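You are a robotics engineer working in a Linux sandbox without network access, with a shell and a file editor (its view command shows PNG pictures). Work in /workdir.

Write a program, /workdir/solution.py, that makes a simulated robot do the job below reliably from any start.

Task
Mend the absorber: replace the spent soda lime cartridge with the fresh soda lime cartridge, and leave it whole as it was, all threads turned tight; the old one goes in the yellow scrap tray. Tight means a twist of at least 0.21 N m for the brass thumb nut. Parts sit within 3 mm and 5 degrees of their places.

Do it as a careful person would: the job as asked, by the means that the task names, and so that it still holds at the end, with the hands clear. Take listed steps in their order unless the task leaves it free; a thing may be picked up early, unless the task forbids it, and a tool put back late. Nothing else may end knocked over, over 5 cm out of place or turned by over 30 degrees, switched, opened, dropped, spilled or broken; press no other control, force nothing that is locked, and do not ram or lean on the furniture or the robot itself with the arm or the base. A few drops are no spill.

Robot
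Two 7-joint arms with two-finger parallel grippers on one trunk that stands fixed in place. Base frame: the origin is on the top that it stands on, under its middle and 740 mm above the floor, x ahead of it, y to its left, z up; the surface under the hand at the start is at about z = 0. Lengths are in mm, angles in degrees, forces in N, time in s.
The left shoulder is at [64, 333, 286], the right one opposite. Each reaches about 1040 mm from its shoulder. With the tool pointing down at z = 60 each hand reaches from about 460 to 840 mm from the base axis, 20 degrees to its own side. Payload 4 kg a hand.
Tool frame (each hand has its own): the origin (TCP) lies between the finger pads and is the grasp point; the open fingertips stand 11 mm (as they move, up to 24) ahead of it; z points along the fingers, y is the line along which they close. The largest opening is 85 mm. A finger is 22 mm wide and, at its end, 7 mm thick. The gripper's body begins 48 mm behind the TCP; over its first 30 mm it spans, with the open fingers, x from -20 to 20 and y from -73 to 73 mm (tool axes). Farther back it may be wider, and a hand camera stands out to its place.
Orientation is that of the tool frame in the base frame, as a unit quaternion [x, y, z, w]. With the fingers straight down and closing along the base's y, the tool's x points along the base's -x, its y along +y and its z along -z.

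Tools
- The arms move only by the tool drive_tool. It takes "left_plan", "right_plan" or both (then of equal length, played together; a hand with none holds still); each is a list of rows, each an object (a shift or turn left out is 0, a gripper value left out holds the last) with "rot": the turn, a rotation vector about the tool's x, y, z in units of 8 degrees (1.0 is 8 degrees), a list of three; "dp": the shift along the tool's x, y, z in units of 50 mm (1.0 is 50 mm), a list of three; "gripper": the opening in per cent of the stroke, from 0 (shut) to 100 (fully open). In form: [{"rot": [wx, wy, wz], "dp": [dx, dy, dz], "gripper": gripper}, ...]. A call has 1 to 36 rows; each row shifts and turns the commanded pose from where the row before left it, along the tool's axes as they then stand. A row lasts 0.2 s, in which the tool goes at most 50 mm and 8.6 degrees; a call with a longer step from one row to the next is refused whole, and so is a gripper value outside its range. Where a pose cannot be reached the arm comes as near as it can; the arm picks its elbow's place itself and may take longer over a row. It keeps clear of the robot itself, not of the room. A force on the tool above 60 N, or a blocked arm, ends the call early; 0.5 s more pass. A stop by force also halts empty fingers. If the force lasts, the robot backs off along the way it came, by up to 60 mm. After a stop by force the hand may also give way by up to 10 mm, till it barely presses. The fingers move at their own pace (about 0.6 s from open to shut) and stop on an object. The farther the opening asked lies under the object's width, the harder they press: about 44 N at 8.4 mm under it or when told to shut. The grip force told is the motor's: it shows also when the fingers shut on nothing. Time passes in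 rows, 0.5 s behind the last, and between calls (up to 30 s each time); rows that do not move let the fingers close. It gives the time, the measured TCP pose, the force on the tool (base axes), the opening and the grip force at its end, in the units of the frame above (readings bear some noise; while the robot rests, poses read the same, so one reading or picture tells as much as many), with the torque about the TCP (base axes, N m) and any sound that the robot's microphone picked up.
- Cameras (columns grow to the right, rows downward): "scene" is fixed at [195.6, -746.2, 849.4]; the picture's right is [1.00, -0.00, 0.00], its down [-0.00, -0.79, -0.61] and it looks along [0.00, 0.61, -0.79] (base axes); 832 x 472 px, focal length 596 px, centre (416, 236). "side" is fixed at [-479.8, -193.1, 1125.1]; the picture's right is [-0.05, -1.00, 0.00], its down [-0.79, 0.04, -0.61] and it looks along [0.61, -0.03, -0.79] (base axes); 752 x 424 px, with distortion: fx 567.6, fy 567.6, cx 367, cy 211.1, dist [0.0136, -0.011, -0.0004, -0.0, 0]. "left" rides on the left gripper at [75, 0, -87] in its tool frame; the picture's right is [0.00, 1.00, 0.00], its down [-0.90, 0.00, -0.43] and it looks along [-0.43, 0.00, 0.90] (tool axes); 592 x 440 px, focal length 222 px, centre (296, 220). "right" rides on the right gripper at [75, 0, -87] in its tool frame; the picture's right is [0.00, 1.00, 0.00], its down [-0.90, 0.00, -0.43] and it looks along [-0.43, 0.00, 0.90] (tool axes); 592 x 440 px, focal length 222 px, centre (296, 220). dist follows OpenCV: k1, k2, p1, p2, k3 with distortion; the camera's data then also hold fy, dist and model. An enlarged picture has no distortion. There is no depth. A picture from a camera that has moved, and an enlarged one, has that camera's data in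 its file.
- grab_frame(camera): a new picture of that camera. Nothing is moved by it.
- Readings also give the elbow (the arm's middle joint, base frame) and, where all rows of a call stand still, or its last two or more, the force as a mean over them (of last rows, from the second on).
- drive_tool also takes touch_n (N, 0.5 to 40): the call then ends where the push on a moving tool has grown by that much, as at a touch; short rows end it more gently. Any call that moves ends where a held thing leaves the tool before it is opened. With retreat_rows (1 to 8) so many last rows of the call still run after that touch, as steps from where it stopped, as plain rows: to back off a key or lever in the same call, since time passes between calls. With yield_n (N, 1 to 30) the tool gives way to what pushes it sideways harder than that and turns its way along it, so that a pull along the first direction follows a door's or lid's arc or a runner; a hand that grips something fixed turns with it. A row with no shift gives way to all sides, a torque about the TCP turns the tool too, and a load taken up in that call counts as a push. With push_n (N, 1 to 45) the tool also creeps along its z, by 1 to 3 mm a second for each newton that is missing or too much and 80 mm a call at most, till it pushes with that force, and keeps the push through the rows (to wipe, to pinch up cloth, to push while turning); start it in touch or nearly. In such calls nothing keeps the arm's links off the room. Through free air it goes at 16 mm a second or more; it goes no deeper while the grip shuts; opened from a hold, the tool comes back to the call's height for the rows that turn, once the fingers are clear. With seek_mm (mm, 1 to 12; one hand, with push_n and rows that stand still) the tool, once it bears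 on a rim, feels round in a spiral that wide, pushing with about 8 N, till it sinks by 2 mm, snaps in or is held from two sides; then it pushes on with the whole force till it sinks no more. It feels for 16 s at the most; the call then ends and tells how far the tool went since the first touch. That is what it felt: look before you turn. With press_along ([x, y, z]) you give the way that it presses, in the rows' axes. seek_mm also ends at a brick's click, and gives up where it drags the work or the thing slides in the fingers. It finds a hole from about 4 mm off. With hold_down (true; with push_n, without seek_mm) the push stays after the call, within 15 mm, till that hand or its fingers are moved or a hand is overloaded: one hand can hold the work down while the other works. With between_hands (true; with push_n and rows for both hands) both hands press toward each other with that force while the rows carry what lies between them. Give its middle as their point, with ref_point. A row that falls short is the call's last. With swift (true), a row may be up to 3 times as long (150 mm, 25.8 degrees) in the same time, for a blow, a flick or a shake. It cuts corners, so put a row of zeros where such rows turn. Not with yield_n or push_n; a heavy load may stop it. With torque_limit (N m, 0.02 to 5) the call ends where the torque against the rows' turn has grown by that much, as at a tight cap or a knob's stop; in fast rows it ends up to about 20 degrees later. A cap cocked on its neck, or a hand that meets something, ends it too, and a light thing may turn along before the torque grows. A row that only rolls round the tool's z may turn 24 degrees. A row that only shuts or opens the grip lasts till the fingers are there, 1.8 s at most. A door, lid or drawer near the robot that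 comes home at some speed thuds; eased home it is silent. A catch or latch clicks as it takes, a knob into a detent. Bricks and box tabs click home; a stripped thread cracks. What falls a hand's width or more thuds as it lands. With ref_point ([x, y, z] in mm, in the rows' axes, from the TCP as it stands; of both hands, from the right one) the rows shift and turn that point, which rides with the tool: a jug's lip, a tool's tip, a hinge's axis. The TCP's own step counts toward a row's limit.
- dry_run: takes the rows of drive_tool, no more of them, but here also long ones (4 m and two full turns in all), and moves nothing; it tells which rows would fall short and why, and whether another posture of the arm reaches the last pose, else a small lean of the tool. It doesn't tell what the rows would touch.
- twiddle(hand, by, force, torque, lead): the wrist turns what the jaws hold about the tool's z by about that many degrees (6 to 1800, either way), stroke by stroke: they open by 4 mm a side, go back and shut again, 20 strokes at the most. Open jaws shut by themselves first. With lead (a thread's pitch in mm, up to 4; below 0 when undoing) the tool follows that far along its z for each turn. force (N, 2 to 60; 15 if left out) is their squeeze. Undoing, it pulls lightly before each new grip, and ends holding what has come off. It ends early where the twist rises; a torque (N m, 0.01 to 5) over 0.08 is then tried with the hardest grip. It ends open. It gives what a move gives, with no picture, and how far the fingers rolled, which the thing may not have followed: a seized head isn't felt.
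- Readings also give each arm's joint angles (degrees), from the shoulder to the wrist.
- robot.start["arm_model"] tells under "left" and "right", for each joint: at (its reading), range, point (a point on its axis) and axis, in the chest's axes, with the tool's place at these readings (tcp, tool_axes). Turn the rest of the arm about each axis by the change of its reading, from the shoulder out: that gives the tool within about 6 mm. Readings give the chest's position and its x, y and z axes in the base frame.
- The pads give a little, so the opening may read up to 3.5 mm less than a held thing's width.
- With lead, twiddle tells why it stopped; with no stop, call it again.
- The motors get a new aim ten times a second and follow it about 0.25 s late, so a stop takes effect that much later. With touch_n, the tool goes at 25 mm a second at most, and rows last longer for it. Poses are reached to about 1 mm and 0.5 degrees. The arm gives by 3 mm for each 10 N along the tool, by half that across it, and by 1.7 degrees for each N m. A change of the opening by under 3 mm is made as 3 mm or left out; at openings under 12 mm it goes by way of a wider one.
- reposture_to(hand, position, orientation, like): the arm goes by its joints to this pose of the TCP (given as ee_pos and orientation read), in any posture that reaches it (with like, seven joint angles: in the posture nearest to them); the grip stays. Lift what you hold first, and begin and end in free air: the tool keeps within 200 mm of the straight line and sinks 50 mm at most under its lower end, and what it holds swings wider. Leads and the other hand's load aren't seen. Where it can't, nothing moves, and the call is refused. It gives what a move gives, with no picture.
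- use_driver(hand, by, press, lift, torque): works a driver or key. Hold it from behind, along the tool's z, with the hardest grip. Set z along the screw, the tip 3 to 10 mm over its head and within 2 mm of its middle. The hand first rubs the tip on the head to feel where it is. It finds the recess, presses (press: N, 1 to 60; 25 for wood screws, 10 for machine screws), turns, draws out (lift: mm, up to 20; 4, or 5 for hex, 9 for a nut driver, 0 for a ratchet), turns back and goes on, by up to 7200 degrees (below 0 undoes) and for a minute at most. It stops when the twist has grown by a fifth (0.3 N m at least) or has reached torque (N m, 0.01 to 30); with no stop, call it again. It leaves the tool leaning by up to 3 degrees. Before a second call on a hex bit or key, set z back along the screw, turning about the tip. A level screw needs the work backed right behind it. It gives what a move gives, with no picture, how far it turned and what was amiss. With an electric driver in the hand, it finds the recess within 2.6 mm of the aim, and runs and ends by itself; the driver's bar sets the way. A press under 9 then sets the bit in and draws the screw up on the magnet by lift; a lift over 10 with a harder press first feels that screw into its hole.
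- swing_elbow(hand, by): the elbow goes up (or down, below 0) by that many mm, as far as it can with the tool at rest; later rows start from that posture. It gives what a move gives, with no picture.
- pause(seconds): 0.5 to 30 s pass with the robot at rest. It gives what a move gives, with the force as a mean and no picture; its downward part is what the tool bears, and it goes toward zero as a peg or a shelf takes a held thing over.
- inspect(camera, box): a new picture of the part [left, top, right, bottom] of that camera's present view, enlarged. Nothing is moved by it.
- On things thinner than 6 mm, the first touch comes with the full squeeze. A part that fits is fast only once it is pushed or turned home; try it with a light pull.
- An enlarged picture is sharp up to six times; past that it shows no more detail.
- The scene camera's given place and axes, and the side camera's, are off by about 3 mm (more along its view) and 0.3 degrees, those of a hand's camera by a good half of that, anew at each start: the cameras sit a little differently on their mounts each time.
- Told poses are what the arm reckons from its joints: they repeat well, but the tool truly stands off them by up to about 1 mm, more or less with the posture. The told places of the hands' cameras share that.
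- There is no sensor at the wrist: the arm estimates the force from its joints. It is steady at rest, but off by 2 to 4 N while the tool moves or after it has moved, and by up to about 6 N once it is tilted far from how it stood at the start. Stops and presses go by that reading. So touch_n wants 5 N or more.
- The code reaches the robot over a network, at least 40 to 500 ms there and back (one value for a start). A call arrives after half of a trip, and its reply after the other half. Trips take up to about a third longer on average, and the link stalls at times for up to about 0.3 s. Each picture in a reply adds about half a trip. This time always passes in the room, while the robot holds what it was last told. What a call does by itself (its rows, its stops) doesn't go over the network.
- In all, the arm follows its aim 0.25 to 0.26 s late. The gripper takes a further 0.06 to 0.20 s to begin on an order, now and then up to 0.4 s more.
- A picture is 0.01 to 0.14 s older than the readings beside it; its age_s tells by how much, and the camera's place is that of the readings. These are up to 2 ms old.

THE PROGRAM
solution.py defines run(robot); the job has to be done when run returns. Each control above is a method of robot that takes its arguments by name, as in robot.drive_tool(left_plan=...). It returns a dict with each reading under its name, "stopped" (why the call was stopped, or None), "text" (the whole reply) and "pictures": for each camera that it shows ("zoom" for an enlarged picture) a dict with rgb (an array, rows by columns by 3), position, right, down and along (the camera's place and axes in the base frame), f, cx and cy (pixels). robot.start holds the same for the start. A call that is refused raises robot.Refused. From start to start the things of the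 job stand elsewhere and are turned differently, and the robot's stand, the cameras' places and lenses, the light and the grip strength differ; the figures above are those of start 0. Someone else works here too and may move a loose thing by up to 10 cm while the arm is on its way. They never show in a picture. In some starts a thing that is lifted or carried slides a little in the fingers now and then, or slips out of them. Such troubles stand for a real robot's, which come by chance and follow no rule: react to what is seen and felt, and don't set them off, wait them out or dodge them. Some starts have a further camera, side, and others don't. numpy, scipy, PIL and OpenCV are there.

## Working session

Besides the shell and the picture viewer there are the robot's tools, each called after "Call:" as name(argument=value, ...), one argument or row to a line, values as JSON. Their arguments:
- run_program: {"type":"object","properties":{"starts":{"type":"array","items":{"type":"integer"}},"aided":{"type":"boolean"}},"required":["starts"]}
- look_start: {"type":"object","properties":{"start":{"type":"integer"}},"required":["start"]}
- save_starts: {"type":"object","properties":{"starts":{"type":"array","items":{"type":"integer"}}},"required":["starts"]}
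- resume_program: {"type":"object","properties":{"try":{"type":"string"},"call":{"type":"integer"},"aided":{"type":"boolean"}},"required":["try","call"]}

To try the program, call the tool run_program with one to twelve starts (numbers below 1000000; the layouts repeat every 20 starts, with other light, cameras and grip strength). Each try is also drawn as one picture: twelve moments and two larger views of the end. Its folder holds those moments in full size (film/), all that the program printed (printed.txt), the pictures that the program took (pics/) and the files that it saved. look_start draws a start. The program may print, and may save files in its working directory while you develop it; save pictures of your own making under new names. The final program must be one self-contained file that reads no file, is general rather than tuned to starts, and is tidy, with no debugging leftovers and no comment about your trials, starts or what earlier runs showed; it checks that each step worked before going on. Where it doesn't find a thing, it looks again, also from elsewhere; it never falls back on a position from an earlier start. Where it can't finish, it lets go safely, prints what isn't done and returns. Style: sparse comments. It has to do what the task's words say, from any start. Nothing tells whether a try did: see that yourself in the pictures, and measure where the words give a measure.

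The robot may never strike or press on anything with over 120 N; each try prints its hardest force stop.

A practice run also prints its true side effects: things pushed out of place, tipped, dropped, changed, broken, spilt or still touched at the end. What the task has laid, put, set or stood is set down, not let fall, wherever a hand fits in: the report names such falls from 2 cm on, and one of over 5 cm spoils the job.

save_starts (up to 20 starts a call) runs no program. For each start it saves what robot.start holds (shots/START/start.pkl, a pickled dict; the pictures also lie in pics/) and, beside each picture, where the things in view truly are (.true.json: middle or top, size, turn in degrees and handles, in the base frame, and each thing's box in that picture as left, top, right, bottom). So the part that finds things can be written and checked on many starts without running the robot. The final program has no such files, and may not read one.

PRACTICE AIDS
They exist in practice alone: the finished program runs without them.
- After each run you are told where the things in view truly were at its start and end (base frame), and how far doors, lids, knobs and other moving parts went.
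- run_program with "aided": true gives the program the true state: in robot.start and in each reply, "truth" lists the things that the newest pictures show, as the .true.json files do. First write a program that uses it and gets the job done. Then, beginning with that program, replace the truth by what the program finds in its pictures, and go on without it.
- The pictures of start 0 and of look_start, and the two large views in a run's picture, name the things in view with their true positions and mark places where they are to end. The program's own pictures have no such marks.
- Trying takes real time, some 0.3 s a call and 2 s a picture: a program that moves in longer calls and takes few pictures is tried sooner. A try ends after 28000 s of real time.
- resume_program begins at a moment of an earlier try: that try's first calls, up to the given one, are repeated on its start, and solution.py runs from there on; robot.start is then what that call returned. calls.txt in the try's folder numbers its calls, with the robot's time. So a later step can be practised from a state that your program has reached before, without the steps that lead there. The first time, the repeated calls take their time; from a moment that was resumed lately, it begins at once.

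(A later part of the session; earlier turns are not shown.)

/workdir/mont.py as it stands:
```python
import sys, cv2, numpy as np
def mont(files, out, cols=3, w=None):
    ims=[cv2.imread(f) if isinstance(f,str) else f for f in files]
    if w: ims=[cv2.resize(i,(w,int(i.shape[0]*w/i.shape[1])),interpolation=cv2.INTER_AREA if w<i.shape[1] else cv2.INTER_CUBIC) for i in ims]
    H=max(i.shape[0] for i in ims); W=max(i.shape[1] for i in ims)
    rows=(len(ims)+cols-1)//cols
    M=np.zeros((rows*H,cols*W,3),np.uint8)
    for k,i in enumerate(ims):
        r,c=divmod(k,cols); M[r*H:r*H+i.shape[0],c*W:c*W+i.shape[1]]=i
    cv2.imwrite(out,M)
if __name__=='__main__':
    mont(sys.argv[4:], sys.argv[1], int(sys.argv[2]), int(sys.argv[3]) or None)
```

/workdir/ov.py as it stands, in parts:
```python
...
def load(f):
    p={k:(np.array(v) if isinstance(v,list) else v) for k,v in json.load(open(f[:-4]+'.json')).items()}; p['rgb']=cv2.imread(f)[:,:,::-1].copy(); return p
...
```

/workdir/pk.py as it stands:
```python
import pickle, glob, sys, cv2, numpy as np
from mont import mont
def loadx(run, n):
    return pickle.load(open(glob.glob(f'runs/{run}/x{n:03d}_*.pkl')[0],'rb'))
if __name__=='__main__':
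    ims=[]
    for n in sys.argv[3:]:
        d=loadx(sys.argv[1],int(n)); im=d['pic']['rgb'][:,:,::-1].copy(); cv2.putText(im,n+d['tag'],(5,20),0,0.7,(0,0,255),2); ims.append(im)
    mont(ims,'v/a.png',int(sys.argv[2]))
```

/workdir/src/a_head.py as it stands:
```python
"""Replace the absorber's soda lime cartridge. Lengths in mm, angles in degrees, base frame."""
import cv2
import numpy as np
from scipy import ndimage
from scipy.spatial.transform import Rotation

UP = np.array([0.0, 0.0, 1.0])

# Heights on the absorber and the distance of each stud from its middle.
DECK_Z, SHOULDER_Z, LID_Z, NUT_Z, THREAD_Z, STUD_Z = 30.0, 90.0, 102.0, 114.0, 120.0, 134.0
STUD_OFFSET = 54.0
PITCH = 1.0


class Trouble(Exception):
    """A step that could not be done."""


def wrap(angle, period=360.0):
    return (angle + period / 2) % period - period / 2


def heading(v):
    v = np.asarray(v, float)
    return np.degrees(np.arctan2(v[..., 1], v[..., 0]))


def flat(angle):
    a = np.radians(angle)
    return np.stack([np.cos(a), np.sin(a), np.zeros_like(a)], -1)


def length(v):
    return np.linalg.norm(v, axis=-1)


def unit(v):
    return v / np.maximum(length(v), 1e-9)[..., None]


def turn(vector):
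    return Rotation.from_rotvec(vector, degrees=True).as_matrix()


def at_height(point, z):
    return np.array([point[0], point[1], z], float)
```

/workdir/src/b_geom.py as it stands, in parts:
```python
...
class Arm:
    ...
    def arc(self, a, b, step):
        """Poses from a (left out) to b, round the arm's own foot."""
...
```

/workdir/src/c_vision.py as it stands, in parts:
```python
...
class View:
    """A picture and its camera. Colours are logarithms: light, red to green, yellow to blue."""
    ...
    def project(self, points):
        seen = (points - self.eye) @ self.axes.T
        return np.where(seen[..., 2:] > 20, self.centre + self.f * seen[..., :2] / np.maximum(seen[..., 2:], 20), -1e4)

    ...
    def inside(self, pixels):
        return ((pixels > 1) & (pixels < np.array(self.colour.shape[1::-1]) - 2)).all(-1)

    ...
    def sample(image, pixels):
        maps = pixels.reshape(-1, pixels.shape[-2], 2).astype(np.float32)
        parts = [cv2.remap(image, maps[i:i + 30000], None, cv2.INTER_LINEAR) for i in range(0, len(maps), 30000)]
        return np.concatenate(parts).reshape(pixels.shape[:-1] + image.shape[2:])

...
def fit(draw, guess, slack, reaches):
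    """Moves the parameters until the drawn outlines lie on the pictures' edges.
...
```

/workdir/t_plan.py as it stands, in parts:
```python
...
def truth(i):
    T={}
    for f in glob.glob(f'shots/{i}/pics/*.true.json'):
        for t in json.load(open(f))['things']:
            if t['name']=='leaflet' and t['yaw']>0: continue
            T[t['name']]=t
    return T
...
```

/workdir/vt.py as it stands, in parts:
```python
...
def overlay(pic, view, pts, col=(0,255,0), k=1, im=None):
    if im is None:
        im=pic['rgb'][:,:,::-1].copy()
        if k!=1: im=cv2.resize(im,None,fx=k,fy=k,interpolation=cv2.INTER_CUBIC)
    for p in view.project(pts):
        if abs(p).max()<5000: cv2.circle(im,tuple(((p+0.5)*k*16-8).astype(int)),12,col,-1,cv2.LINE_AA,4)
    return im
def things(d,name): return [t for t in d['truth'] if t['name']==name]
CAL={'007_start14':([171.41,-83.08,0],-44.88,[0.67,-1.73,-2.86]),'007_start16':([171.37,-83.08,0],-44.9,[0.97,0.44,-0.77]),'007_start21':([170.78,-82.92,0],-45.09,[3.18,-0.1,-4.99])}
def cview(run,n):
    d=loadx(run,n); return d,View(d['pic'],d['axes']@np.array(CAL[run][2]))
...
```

View /workdir/v/a.png

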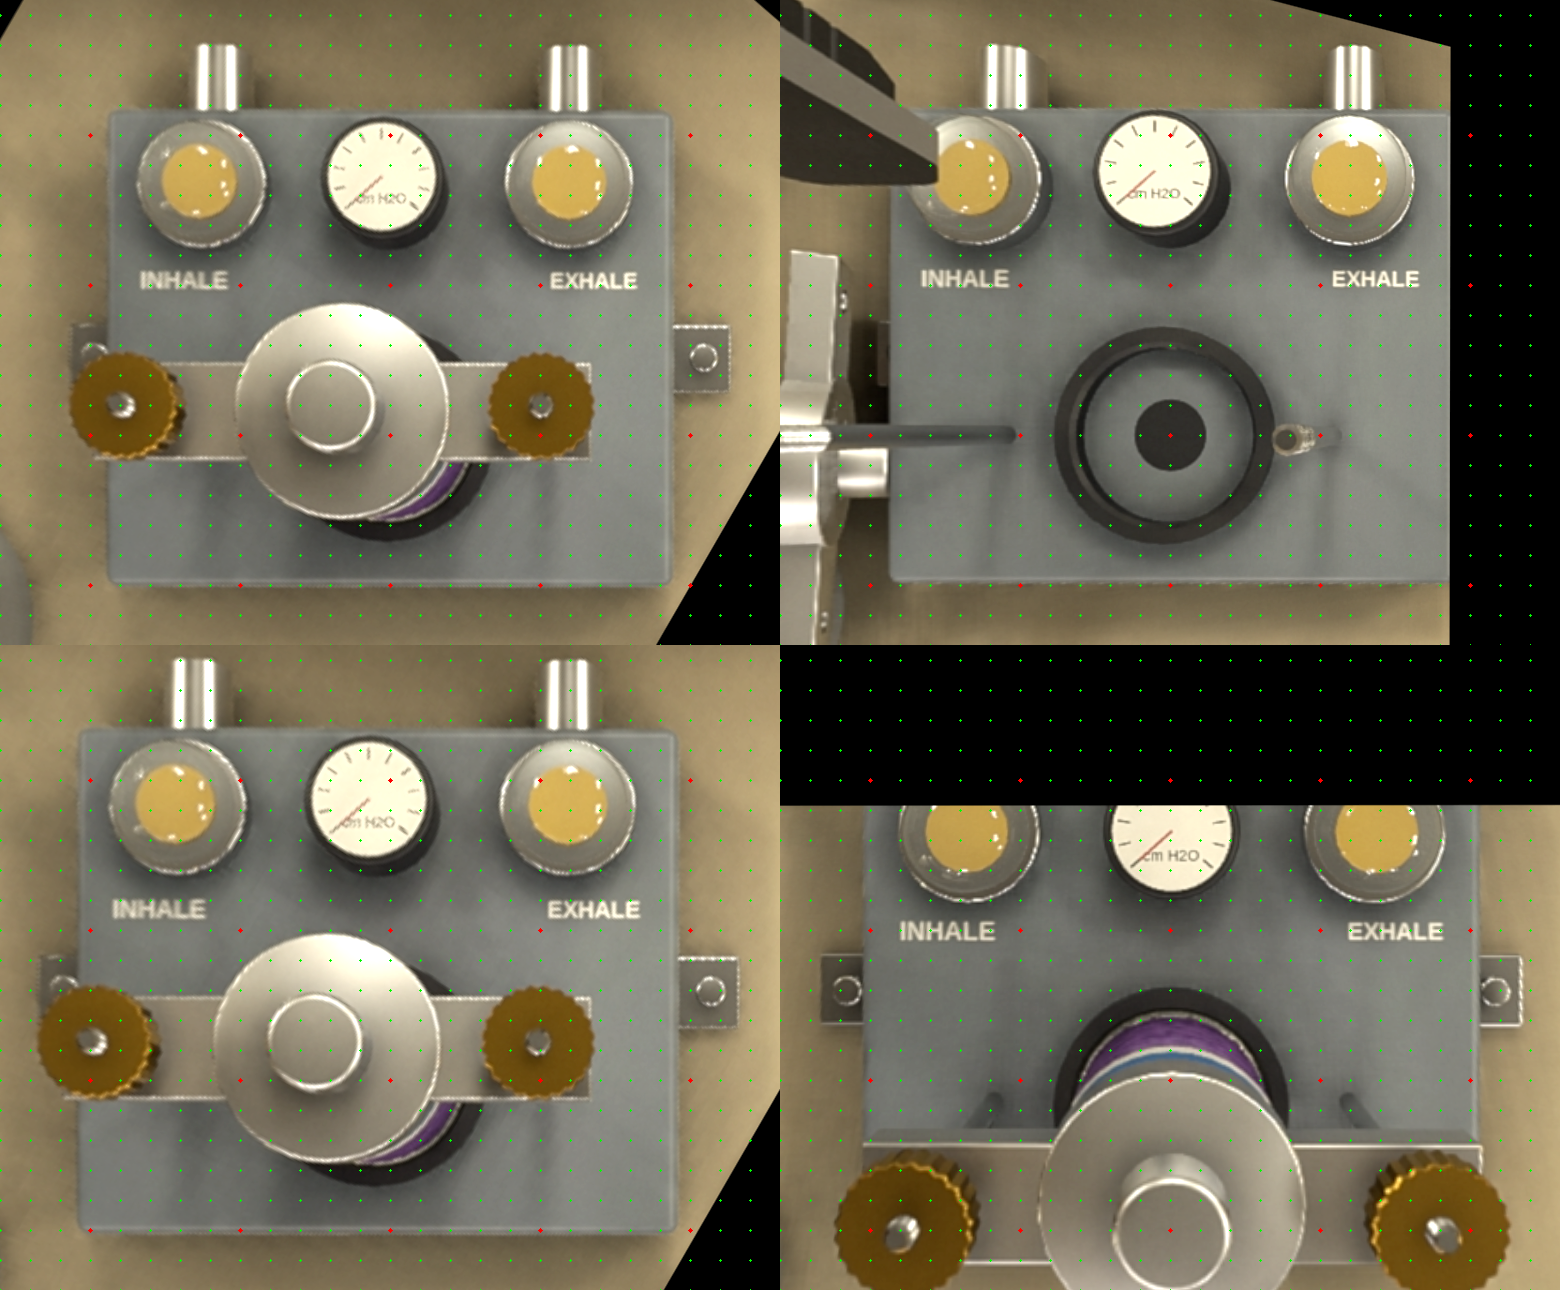

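```bash
cd /workdir && cat > t1.py <<'E'
from vt import *
def circ(c,r,z,a0=0,a1=360,n=90):
    a=np.linspace(a0,a1,n,endpoint=False); o=flat(a); return np.array([c[0],c[1],z])+r*o, np.cross(UP,o)
def cfit(views,c,r,z,slack,arc=None,reaches=(2,1,0.6,0.4,0.4)):
    def draw(p):
        res=[]
        for v in views:
            h=heading(v.eye[:2]-np.array(c)[:2])
            a0,a1=(0,360) if arc is None else (h+arc[0],h+arc[1])
            res.append((v,)+circ(p[:2],p[2],p[3],a0,a1))
        return res
    return fit(draw,[c[0],c[1],r,z],slack,reaches)
for run in CAL:
    C,yaw,_=CAL[run]; C=np.array(C); u=flat(yaw); w=flat(yaw+90)
    V=lambda *ns:[cview(run,n)[1] for n in ns]
    names={int(f.split('/x')[1][:3]):f.split('_',2)[2][:-4] for f in glob.glob(f'runs/{run}/x*.pkl')}
    N=lambda tag:[n for n in sorted(names) if names[n]==tag]
    cal=V(1,2,3,4); loc=lambda p:np.r_[(np.r_[p[:2],0]-C)@turn((0,0,yaw))][:2].tolist()+list(p[2:])
    P=lambda tag,p:print(run[-2:],tag,np.array(loc(p)))
    P('lid disc',cfit(cal,C,29,114,[1,1,1,2]))
    P('knob',cfit(cal,C,11.5,131,[1,1,1,2]))
    for s in (-1,1):
        P('nut',cfit(cal,C+54*s*u,13.5,129,[1,1,1,2]))
        P('valve disc',cfit(cal,C+60*s*u+82*w,12,42,[2,2,2,6]))
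        P('valve rim',cfit(cal,C+60*s*u+82*w,20,40,[2,2,2,6]))
    P('gauge',cfit(cal,C+82*w,17.5,46,[2,2,2,6]))
    s=V(*N('seat')); P('seat dot',cfit(s,C,12,30,[1,1,1,.01])); P('seat in',cfit(s,C,29,38,[.01,.01,1,3],(-80,80))); P('seat out',cfit(s,C,35,38,[.01,.01,1,3],(100,260)))
    s=V(N('old_on')[0]); P('shoulder',cfit(s,C,28,90,[1,1,1,.01])); P('neck',cfit(s,C,18.5,98,[1,1,1,.01]));  P('window',cfit(s,C,16.5,98,[1,1,1,.01]))
    s=V(N('ring_on')[0]); P('ring out',cfit(s,C,28,102,[1,1,1,.01])); P('ring in',cfit(s,C,20,102,[1,1,1,.01],reaches=(1,.5,.5)))
    s=V(N('lid_on')[0]); P('lid',cfit(s,C,29,114,[1,1,1,.01])); P('hole',cfit(s,C+54*u,4.2,114,[1,1,1,.01],reaches=(1,.5,.5)));P('stud',cfit(s,C+54*u,2.5,134,[.01,.01,1,3],reaches=(1,.5,.5)))
    d,v=cview(run,N('nut_table')[0]); c=d['pos']
    p=cfit([v],c,13.5,15,[2,2,1,.01],reaches=(3,2,1,1,.7)); print('nut top',p-np.r_[c[:2],0,0], 'bore',cfit([v],p,3.2,15,[1,1,1,.01])-np.r_[c[:2],0,0],'low',cfit([v],p,p[2],4,[.01,.01,.01,3],(-60,60))[3])
    d,v=cview(run,N('ring_table')[0]); c=d['pos']
    p=cfit([v],c,28,12,[2,2,1,.01],(70,290),reaches=(3,2,1,1,.7)); print('ring top',p-np.r_[c[:2],0,0], 'bore',cfit([v],p,20,12,[1,1,1,.01],(-80,80))-np.r_[c[:2],0,0])
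E
python3 t1.py; python3 - <<'E'
import cv2
from pk import loadx
from mont import mont
mont([cv2.convertScaleAbs(loadx('007_start14',n)['pic']['rgb'][:,:,::-1],alpha=1.7) for n in (25,27,39,44,49,50)],'v/a.png',3)
E
```

```text
14 lid disc [ -0.03  -0.06  29.01 114.27]
14 knob [ -0.05  -0.17  11.47 129.6 ]
14 nut [-54.3    0.15  13.14 128.7 ]
14 valve disc [-60.03  82.24  12.17  40.25]
14 valve rim [-59.87  81.88  20.34  40.79]
14 nut [ 54.29  -0.03  13.25 128.52]
14 valve disc [60.22 81.87 12.03 39.99]
14 valve rim [59.7  81.99 20.49 38.99]
14 gauge [ 0.13 82.16 17.33 46.51]
14 seat dot [-0.01  0.1  11.82 30.  ]
14 seat in [ 0.    0.   28.76 36.15]
14 seat out [ 0.   -0.   35.05 37.88]
14 shoulder [ 0.14  0.32 28.21 90.  ]
14 neck [-0.64 -0.89 18.24 98.  ]
14 window [ 0.1   0.37 16.92 98.  ]
14 ring out [ -0.13  -0.09  28.15 102.  ]
14 ring in [  0.2    0.01  20.27 102.  ]
14 lid [ -0.2    0.41  29.13 114.  ]
14 hole [ 54.16  -0.09   3.92 114.  ]
14 stud [ 54.     0.     2.3  133.02]
nut top [ 0.37  1.3  13.49 15.  ] bore [ 0.19  1.13  3.26 15.  ] low 5.538991266614617
ring top [-0.66 -0.91 28.08 12.  ] bore [ 0.   -1.55 20.21 12.  ]
16 lid disc [ -0.03  -0.01  28.99 114.31]
16 knob [  0.18   0.19  11.44 130.32]
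16 nut [-54.26   0.05  13.24 128.69]
16 valve disc [-60.43  82.39  12.21  39.94]
16 valve rim [-60.46  81.63  20.31  40.07]
16 nut [ 54.26   0.21  13.23 128.81]
16 valve disc [60.09 82.48 12.1  39.82]
16 valve rim [60.03 82.4  20.92 38.3 ]
16 gauge [-0.14 82.44 17.31 46.32]
16 seat dot [-0.23 -0.09 11.89 30.  ]
16 seat in [ 0.   -0.   28.7  37.08]
16 seat out [-0.   -0.   34.95 38.62]
16 shoulder [-0.08 -0.23 28.22 90.  ]
16 neck [-0.26  1.19 18.26 98.  ]
16 window [-0.16 -0.27 16.96 98.  ]
16 ring out [ -0.22  -0.77  28.16 102.  ]
16 ring in [  0.06  -0.43  20.09 102.  ]
16 lid [ -0.38  -0.28  29.15 114.  ]
16 hole [ 53.98  -0.53   4.19 114.  ]
16 stud [ 54.    -0.     2.26 134.27]
nut top [ 1.03 -0.42 13.55 15.  ] bore [ 0.82 -0.72  3.26 15.  ] low 6.097859126283161
ring top [ 0.57 -0.2  27.95 12.  ] bore [ 0.6   0.15 20.35 12.  ]
21 lid disc [ -0.1   -0.13  28.89 114.74]
21 knob [  0.18  -0.23  11.39 130.59]
21 nut [-54.28   0.02  13.36 128.87]
21 valve disc [-59.81  81.79  12.13  41.96]
21 valve rim [-60.29  82.29  20.63  38.73]
21 nut [ 54.08   0.02  13.41 128.79]
21 valve disc [59.88 81.74 12.07 41.58]
21 valve rim [59.94 81.74 20.73 39.56]
21 gauge [ 0.04 81.83 17.18 47.78]
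21 seat dot [-0.28 -0.01 11.9  30.  ]
21 seat in [ 0.   -0.   28.73 37.34]
21 seat out [-0.   -0.   35.01 38.55]
21 shoulder [ 0.05 -0.08 28.2  90.  ]
21 neck [-1.02  0.55 18.09 98.  ]
21 window [ 0.03 -0.1  16.97 98.  ]
21 ring out [ -0.05  -0.42  28.19 102.  ]
21 ring in [  0.2   -0.05  20.12 102.  ]
21 lid [ -0.31   0.01  29.14 114.  ]
21 hole [ 54.01  -0.39   4.2  114.  ]
21 stud [ 54.     0.     2.2  132.68]
nut top [ 0.74  0.51 13.45 15.  ] bore [ 0.59  0.37  3.25 15.  ] low 5.519623650610782
ring top [-1.46  0.02 28.1  12.  ] bore [-0.79 -0.66 20.17 12.  ]
```

View /workdir/v/a.png

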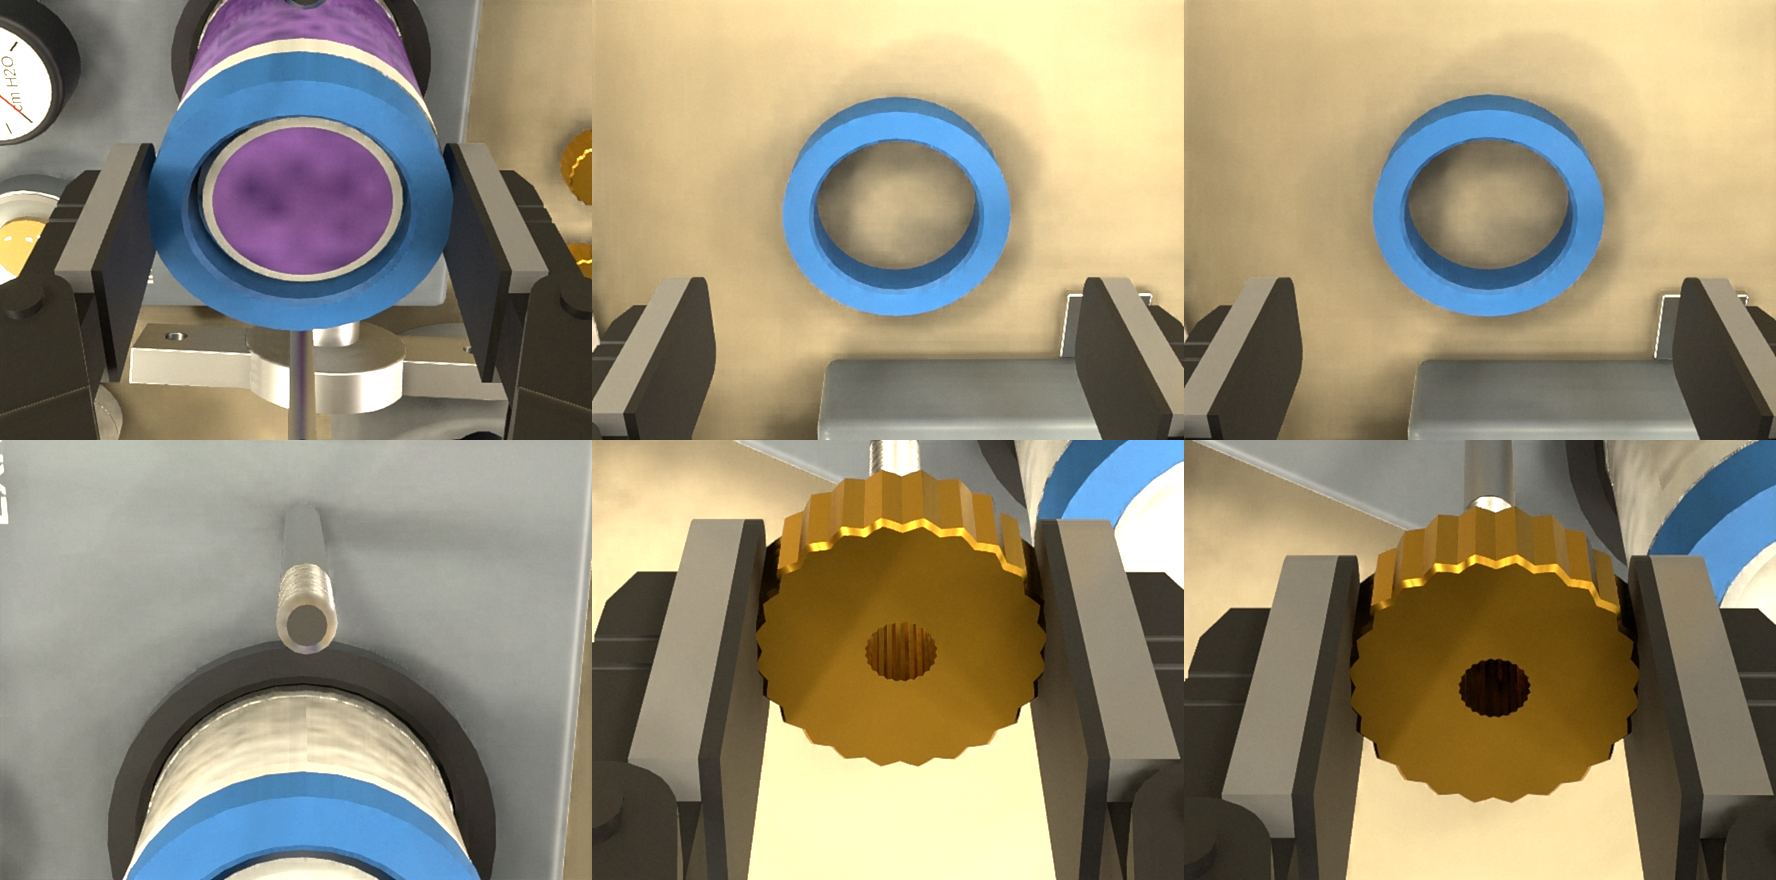

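```bash
cd /workdir && cat > t1.py <<'E'
from vt import *
from t_plan import truth
def ringpts(c,r,z,n=24): return np.array([c[0],c[1],z])+r*flat(np.linspace(0,360,n,endpoint=False))
def col(v,P):
    px=v.project(P); ok=v.inside(px)
    if ok.sum()<5: return np.full(3,np.nan)
    return np.median(v.sample(v.colour,px[None])[0][ok],0)
def tab(v,C):
    P=np.concatenate([ringpts(C,r,0,60) for r in (150,200,250)]); return col(v,P)
for i in range(0,20,2):
    s=pickle.load(open(f'shots/{i}/start.pkl','rb')); T=truth(i)
    for c in ('scene','left'):
        v=View(s['pictures'][c]); C=T['clamp lid']['centre']; t=tab(v,C)
        h=heading(v.eye[:2]-C[:2]); side=np.array([C[0],C[1],55])+28*flat(h+np.linspace(-40,40,12))
        print(i,c,'table',t,'purple',col(v,side)-t,'tray',col(v,ringpts(T['scrap tray']['centre'],30,4))-t,'fresh',col(v,ringpts(T['fresh soda lime cartridge']['centre'],12,68))-t,'lid',col(v,ringpts(C,22,114))-t)
for run in CAL:
    C,yaw,_=CAL[run]; C=np.array(C); u=flat(yaw); w=flat(yaw+90)
    names={int(f.split('/x')[1][:3]):f.split('_',2)[2][:-4] for f in glob.glob(f'runs/{run}/x*.pkl')}
    N=lambda tag:[n for n in sorted(names) if names[n]==tag]
    d,v=cview(run,0); t=tab(v,C); print(run,'table',t,'nut',col(v,ringpts(C+54*u,9,129))-t,'valve',col(v,ringpts(C+60*u+82*w,6,40))-t,'deck',col(v,ringpts(C+60*u-30*w,10,30))-t,'leaf',col(v,ringpts(things(d,'leaflet')[0]['centre'],40,133))-t)
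    for tag,r,z in (('nut_table',9,15),('nut_table',25,0),('ring_table',24,12),('ring_table',10,0),('new_table',12,68),('new_table',23,60),('lid_on',22,114),('lid_on',6,131),('old_on',10,98),('nut_on',9,129)):
        d,v=cview(run,N(tag)[0]); print('  ',tag,r,col(v,ringpts(d['pos'],r,z))-t)
    for tag,r,z in (('nut_held',9,-12),('ring_held',24,-10),('new_held',23,8),('lid_held',22,-26)):
        d,v=cview(run,N(tag)[0]); print('  ',tag,r,col(v,ringpts(d['pos'],r,z+d['pos'][2]))-t)
E
python3 t1.py
```

```text
0 scene table [4.9 0.1 0.2] purple [-0.6  0.3 -0.6] tray [-0.1  0.1  1. ] fresh [ 0.2 -0.  -0.1] lid [ 0.  -0.1 -0.2]
0 left table [4.9 0.1 0.3] purple [-0.5  0.2 -0.6] tray [-0.   0.1  0.9] fresh [ 0.4 -0.1 -0.2] lid [-0.1 -0.1 -0.2]
2 scene table [5.  0.  0.2] purple [-0.6  0.2 -0.6] tray [0.  0.1 0.8] fresh [ 0.2 -0.  -0.1] lid [ 0.5 -0.1 -0.2]
2 left table [5.  0.  0.2] purple [-0.5  0.3 -0.6] tray [0.  0.1 0.8] fresh [nan nan nan] lid [ 0.2 -0.1 -0.2]
4 scene table [5.  0.  0.2] purple [-0.5  0.3 -0.6] tray [-0.1  0.1  1. ] fresh [ 0.4 -0.  -0.1] lid [ 0.2 -0.1 -0.2]
4 left table [4.8 0.  0.2] purple [nan nan nan] tray [-0.1  0.1  1.1] fresh [nan nan nan] lid [nan nan nan]
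6 scene table [4.8 0.  0.2] purple [-0.6  0.3 -0.6] tray [-0.1  0.1  0.9] fresh [ 0.3 -0.  -0.1] lid [ 0.1 -0.1 -0.2]
6 left table [4.9 0.1 0.3] purple [nan nan nan] tray [-0.1  0.1  1.1] fresh [nan nan nan] lid [nan nan nan]
8 scene table [4.5 0.  0.3] purple [-0.5  0.3 -0.6] tray [0.1 0.1 0.6] fresh [ 0.1 -0.  -0.1] lid [ 0.2 -0.  -0.2]
8 left table [4.6 0.1 0.3] purple [nan nan nan] tray [nan nan nan] fresh [nan nan nan] lid [nan nan nan]
10 scene table [ 4.9 -0.   0.1] purple [-0.5  0.3 -0.5] tray [-0.   0.1  0.8] fresh [ 0.3 -0.  -0.1] lid [ 0.2 -0.  -0.1]
10 left table [5.  0.1 0.2] purple [-0.7  0.3 -0.6] tray [-0.2  0.1  1.1] fresh [nan nan nan] lid [nan nan nan]Traceback (most recent call last):
  File "/workdir/t1.py", line 15, in <module>
    print(i,c,'table',t,'purple',col(v,side)-t,'tray',col(v,ringpts(T['scrap tray']['centre'],30,4))-t,'fresh',col(v,ringpts(T['fresh soda lime cartridge']['centre'],12,68))-t,'lid',col(v,ringpts(C,22,114))-t)
                                                                    ~^^^^^^^^^^^^^^
KeyError: 'scrap tray'
```

```bash
cd /workdir && sed -i "s/T\['scrap tray'\]\['centre'\]/T['yellow scrap tray']['top']/; s/^from t_plan import truth/from t_plan import truth\nnp.set_printoptions(precision=2)/; s/range(0,20,2)/(7,12,14,17)/" t1.py && python3 t1.py
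```

```text
7 scene table [4.67 0.04 0.2 ] purple [-0.41  0.24 -0.58] tray [-0.14  0.12  0.98] fresh [ 0.33 -0.05 -0.15] lid [ 0.35 -0.06 -0.19]
7 left table [4.91 0.08 0.29] purple [-0.62  0.22 -0.55] tray [-0.13  0.11  0.71] fresh [nan nan nan] lid [ 0.1  -0.07 -0.2 ]
12 scene table [4.71 0.12 0.34] purple [-0.38  0.26 -0.59] tray [-0.18  0.12  1.34] fresh [ 0.44 -0.05 -0.16] lid [ 0.04 -0.06 -0.22]
12 left table [4.67 0.11 0.33] purple [nan nan nan] tray [nan nan nan] fresh [nan nan nan] lid [nan nan nan]
14 scene table [4.81 0.12 0.32] purple [-0.53  0.3  -0.58] tray [-0.42  0.14  1.43] fresh [ 0.09 -0.03 -0.1 ] lid [ 0.19 -0.05 -0.17]
14 left table [4.86 0.11 0.35] purple [nan nan nan] tray [-0.14  0.11  0.97] fresh [nan nan nan] lid [nan nan nan]
17 scene table [4.72 0.08 0.3 ] purple [-0.48  0.26 -0.6 ] tray [-0.23  0.12  1.28] fresh [ 0.4  -0.06 -0.17] lid [-0.04 -0.06 -0.21]
17 left table [4.7  0.07 0.33] purple [-0.45  0.24 -0.6 ] tray [-0.09  0.11  0.94] fresh [nan nan nan] lid [ 0.06 -0.06 -0.2 ]
007_start14 table [4.88 0.11 0.35] nut [-0.94  0.2   1.07] valve [-0.02  0.07  0.34] deck [-0.14 -0.11 -0.29] leaf [ 0.04 -0.04 -0.17]
   nut_table 9 [-1.03  0.21  1.05]
   nut_table 25 [-0.28  0.01 -0.02]
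   ring_table 24 [-0.28 -0.62 -0.91]
   ring_table 10 [-0.34 -0.02 -0.07]
   new_table 12 [ 0.2  -0.06 -0.17]
   new_table 23 [ 0.1  -0.07 -0.17]
   lid_on 22 [-0.2  -0.06 -0.18]
   lid_on 6 [-0.29 -0.04 -0.16]
   old_on 10 [-0.31  0.3  -0.63]
   nut_on 9 [-0.59  0.19  0.97]
   nut_held 9 [-1.23  0.21  1.11]
   ring_held 24 [-0.49 -0.64 -0.91]
   new_held 23 [-0.17 -0.06 -0.17]
   lid_held 22 [-0.38 -0.05 -0.17]
007_start16 table [4.94 0.05 0.23] nut [-0.95  0.19  1.02] valve [-0.02  0.07  0.35] deck [-0.17 -0.12 -0.3 ] leaf [ 0.07 -0.04 -0.16]
   nut_table 9 [-1.01  0.19  0.99]
   nut_table 25 [-0.3   0.   -0.02]
   ring_table 24 [-0.35 -0.58 -0.85]
   ring_table 10 [-0.51 -0.01 -0.05]
   new_table 12 [ 0.3  -0.06 -0.17]
   new_table 23 [ 0.22 -0.07 -0.18]
   lid_on 22 [-0.27 -0.06 -0.19]
   lid_on 6 [-0.34 -0.05 -0.16]
   old_on 10 [-0.24  0.29 -0.64]
   nut_on 9 [-0.61  0.19  0.93]
   nut_held 9 [-1.27  0.2   1.08]
   ring_held 24 [-0.54 -0.64 -0.93]
   new_held 23 [-0.3  -0.07 -0.17]
   lid_held 22 [-0.42 -0.06 -0.18]
007_start21 table [4.87 0.08 0.26] nut [-0.97  0.19  1.11] valve [0.05 0.05 0.31] deck [-0.14 -0.12 -0.29] leaf [-0.03 -0.04 -0.16]
   nut_table 9 [-1.19  0.2   1.09]
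   nut_table 25 [-0.33  0.   -0.01]
   ring_table 24 [-0.34 -0.59 -0.87]
   ring_table 10 [-0.41 -0.02 -0.05]
   new_table 12 [ 0.32 -0.06 -0.17]
   new_table 23 [ 0.23 -0.07 -0.17]
   lid_on 22 [-0.13 -0.07 -0.18]
   lid_on 6 [-0.36 -0.05 -0.16]
   old_on 10 [-0.24  0.29 -0.64]
   nut_on 9 [-0.8   0.19  1.  ]
   nut_held 9 [-1.12  0.19  1.01]
   ring_held 24 [-0.5  -0.64 -0.92]
   new_held 23 [-0.24 -0.07 -0.17]
   lid_held 22 [-0.44 -0.06 -0.17]
```

```bash
cd /workdir && cat > t1.py <<'E'
from vt import *
from t_plan import truth
ims=[]
def seg(a,b,n=40): a=np.array(a,float); b=np.array(b,float); return a+(b-a)*np.linspace(0.02,.98,n)[:,None], unit(b-a)+np.zeros((n,3))
def rect(p):
    w,f,t,h,z0=p; c=[(-w,f,z0),(w,f,z0),(w,t,h),(-w,t,h)]
    s=[seg(c[i],c[(i+1)%4]) for i in range(4)]; return np.concatenate([a for a,b in s]),np.concatenate([b for a,b in s])
for i,c in ((9,'scene'),(1,'scene'),(16,'scene'),(5,'scene'),(12,'scene'),(17,'scene')):
    s=pickle.load(open(f'shots/{i}/start.pkl','rb')); T=truth(i)['leaflet']; pic=s['pictures'][c]; v=View(pic)
    R=turn((0,0,T['yaw'])); C=at_height(T['centre'],0)
    def draw(p):
        a,b=rect(p); return [(v,a@R.T+C,b@R.T)]
    p=fit(draw,[210,-96,25,265,0],[.1,8,25,.1,.1],(30,20,10,6,4,4)); print(i,T['size'],p)
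    ims.append(overlay(pic,v,draw(p)[0][1]))
mont(ims,'v/a.png',2)
E
python3 t1.py
```

```text
9 [420.0, 193.0, 265.0] [ 210.  -102.3   18.3  265.    -0. ]
1 [420.0, 193.0, 265.0] [210.  -95.4  26.5 265.    0. ]
16 [420.0, 193.0, 265.0] [210.  -89.6  20.7 265.    0. ]
5 [420.0, 193.0, 265.0] [210.  -95.6  35.7 265.    0. ]
12 [420.0, 193.0, 265.0] [210.  -95.8  32.9 265.    0. ]
17 [420.0, 193.0, 265.0] [210.  -98.8  47.6 265.    0. ]
```

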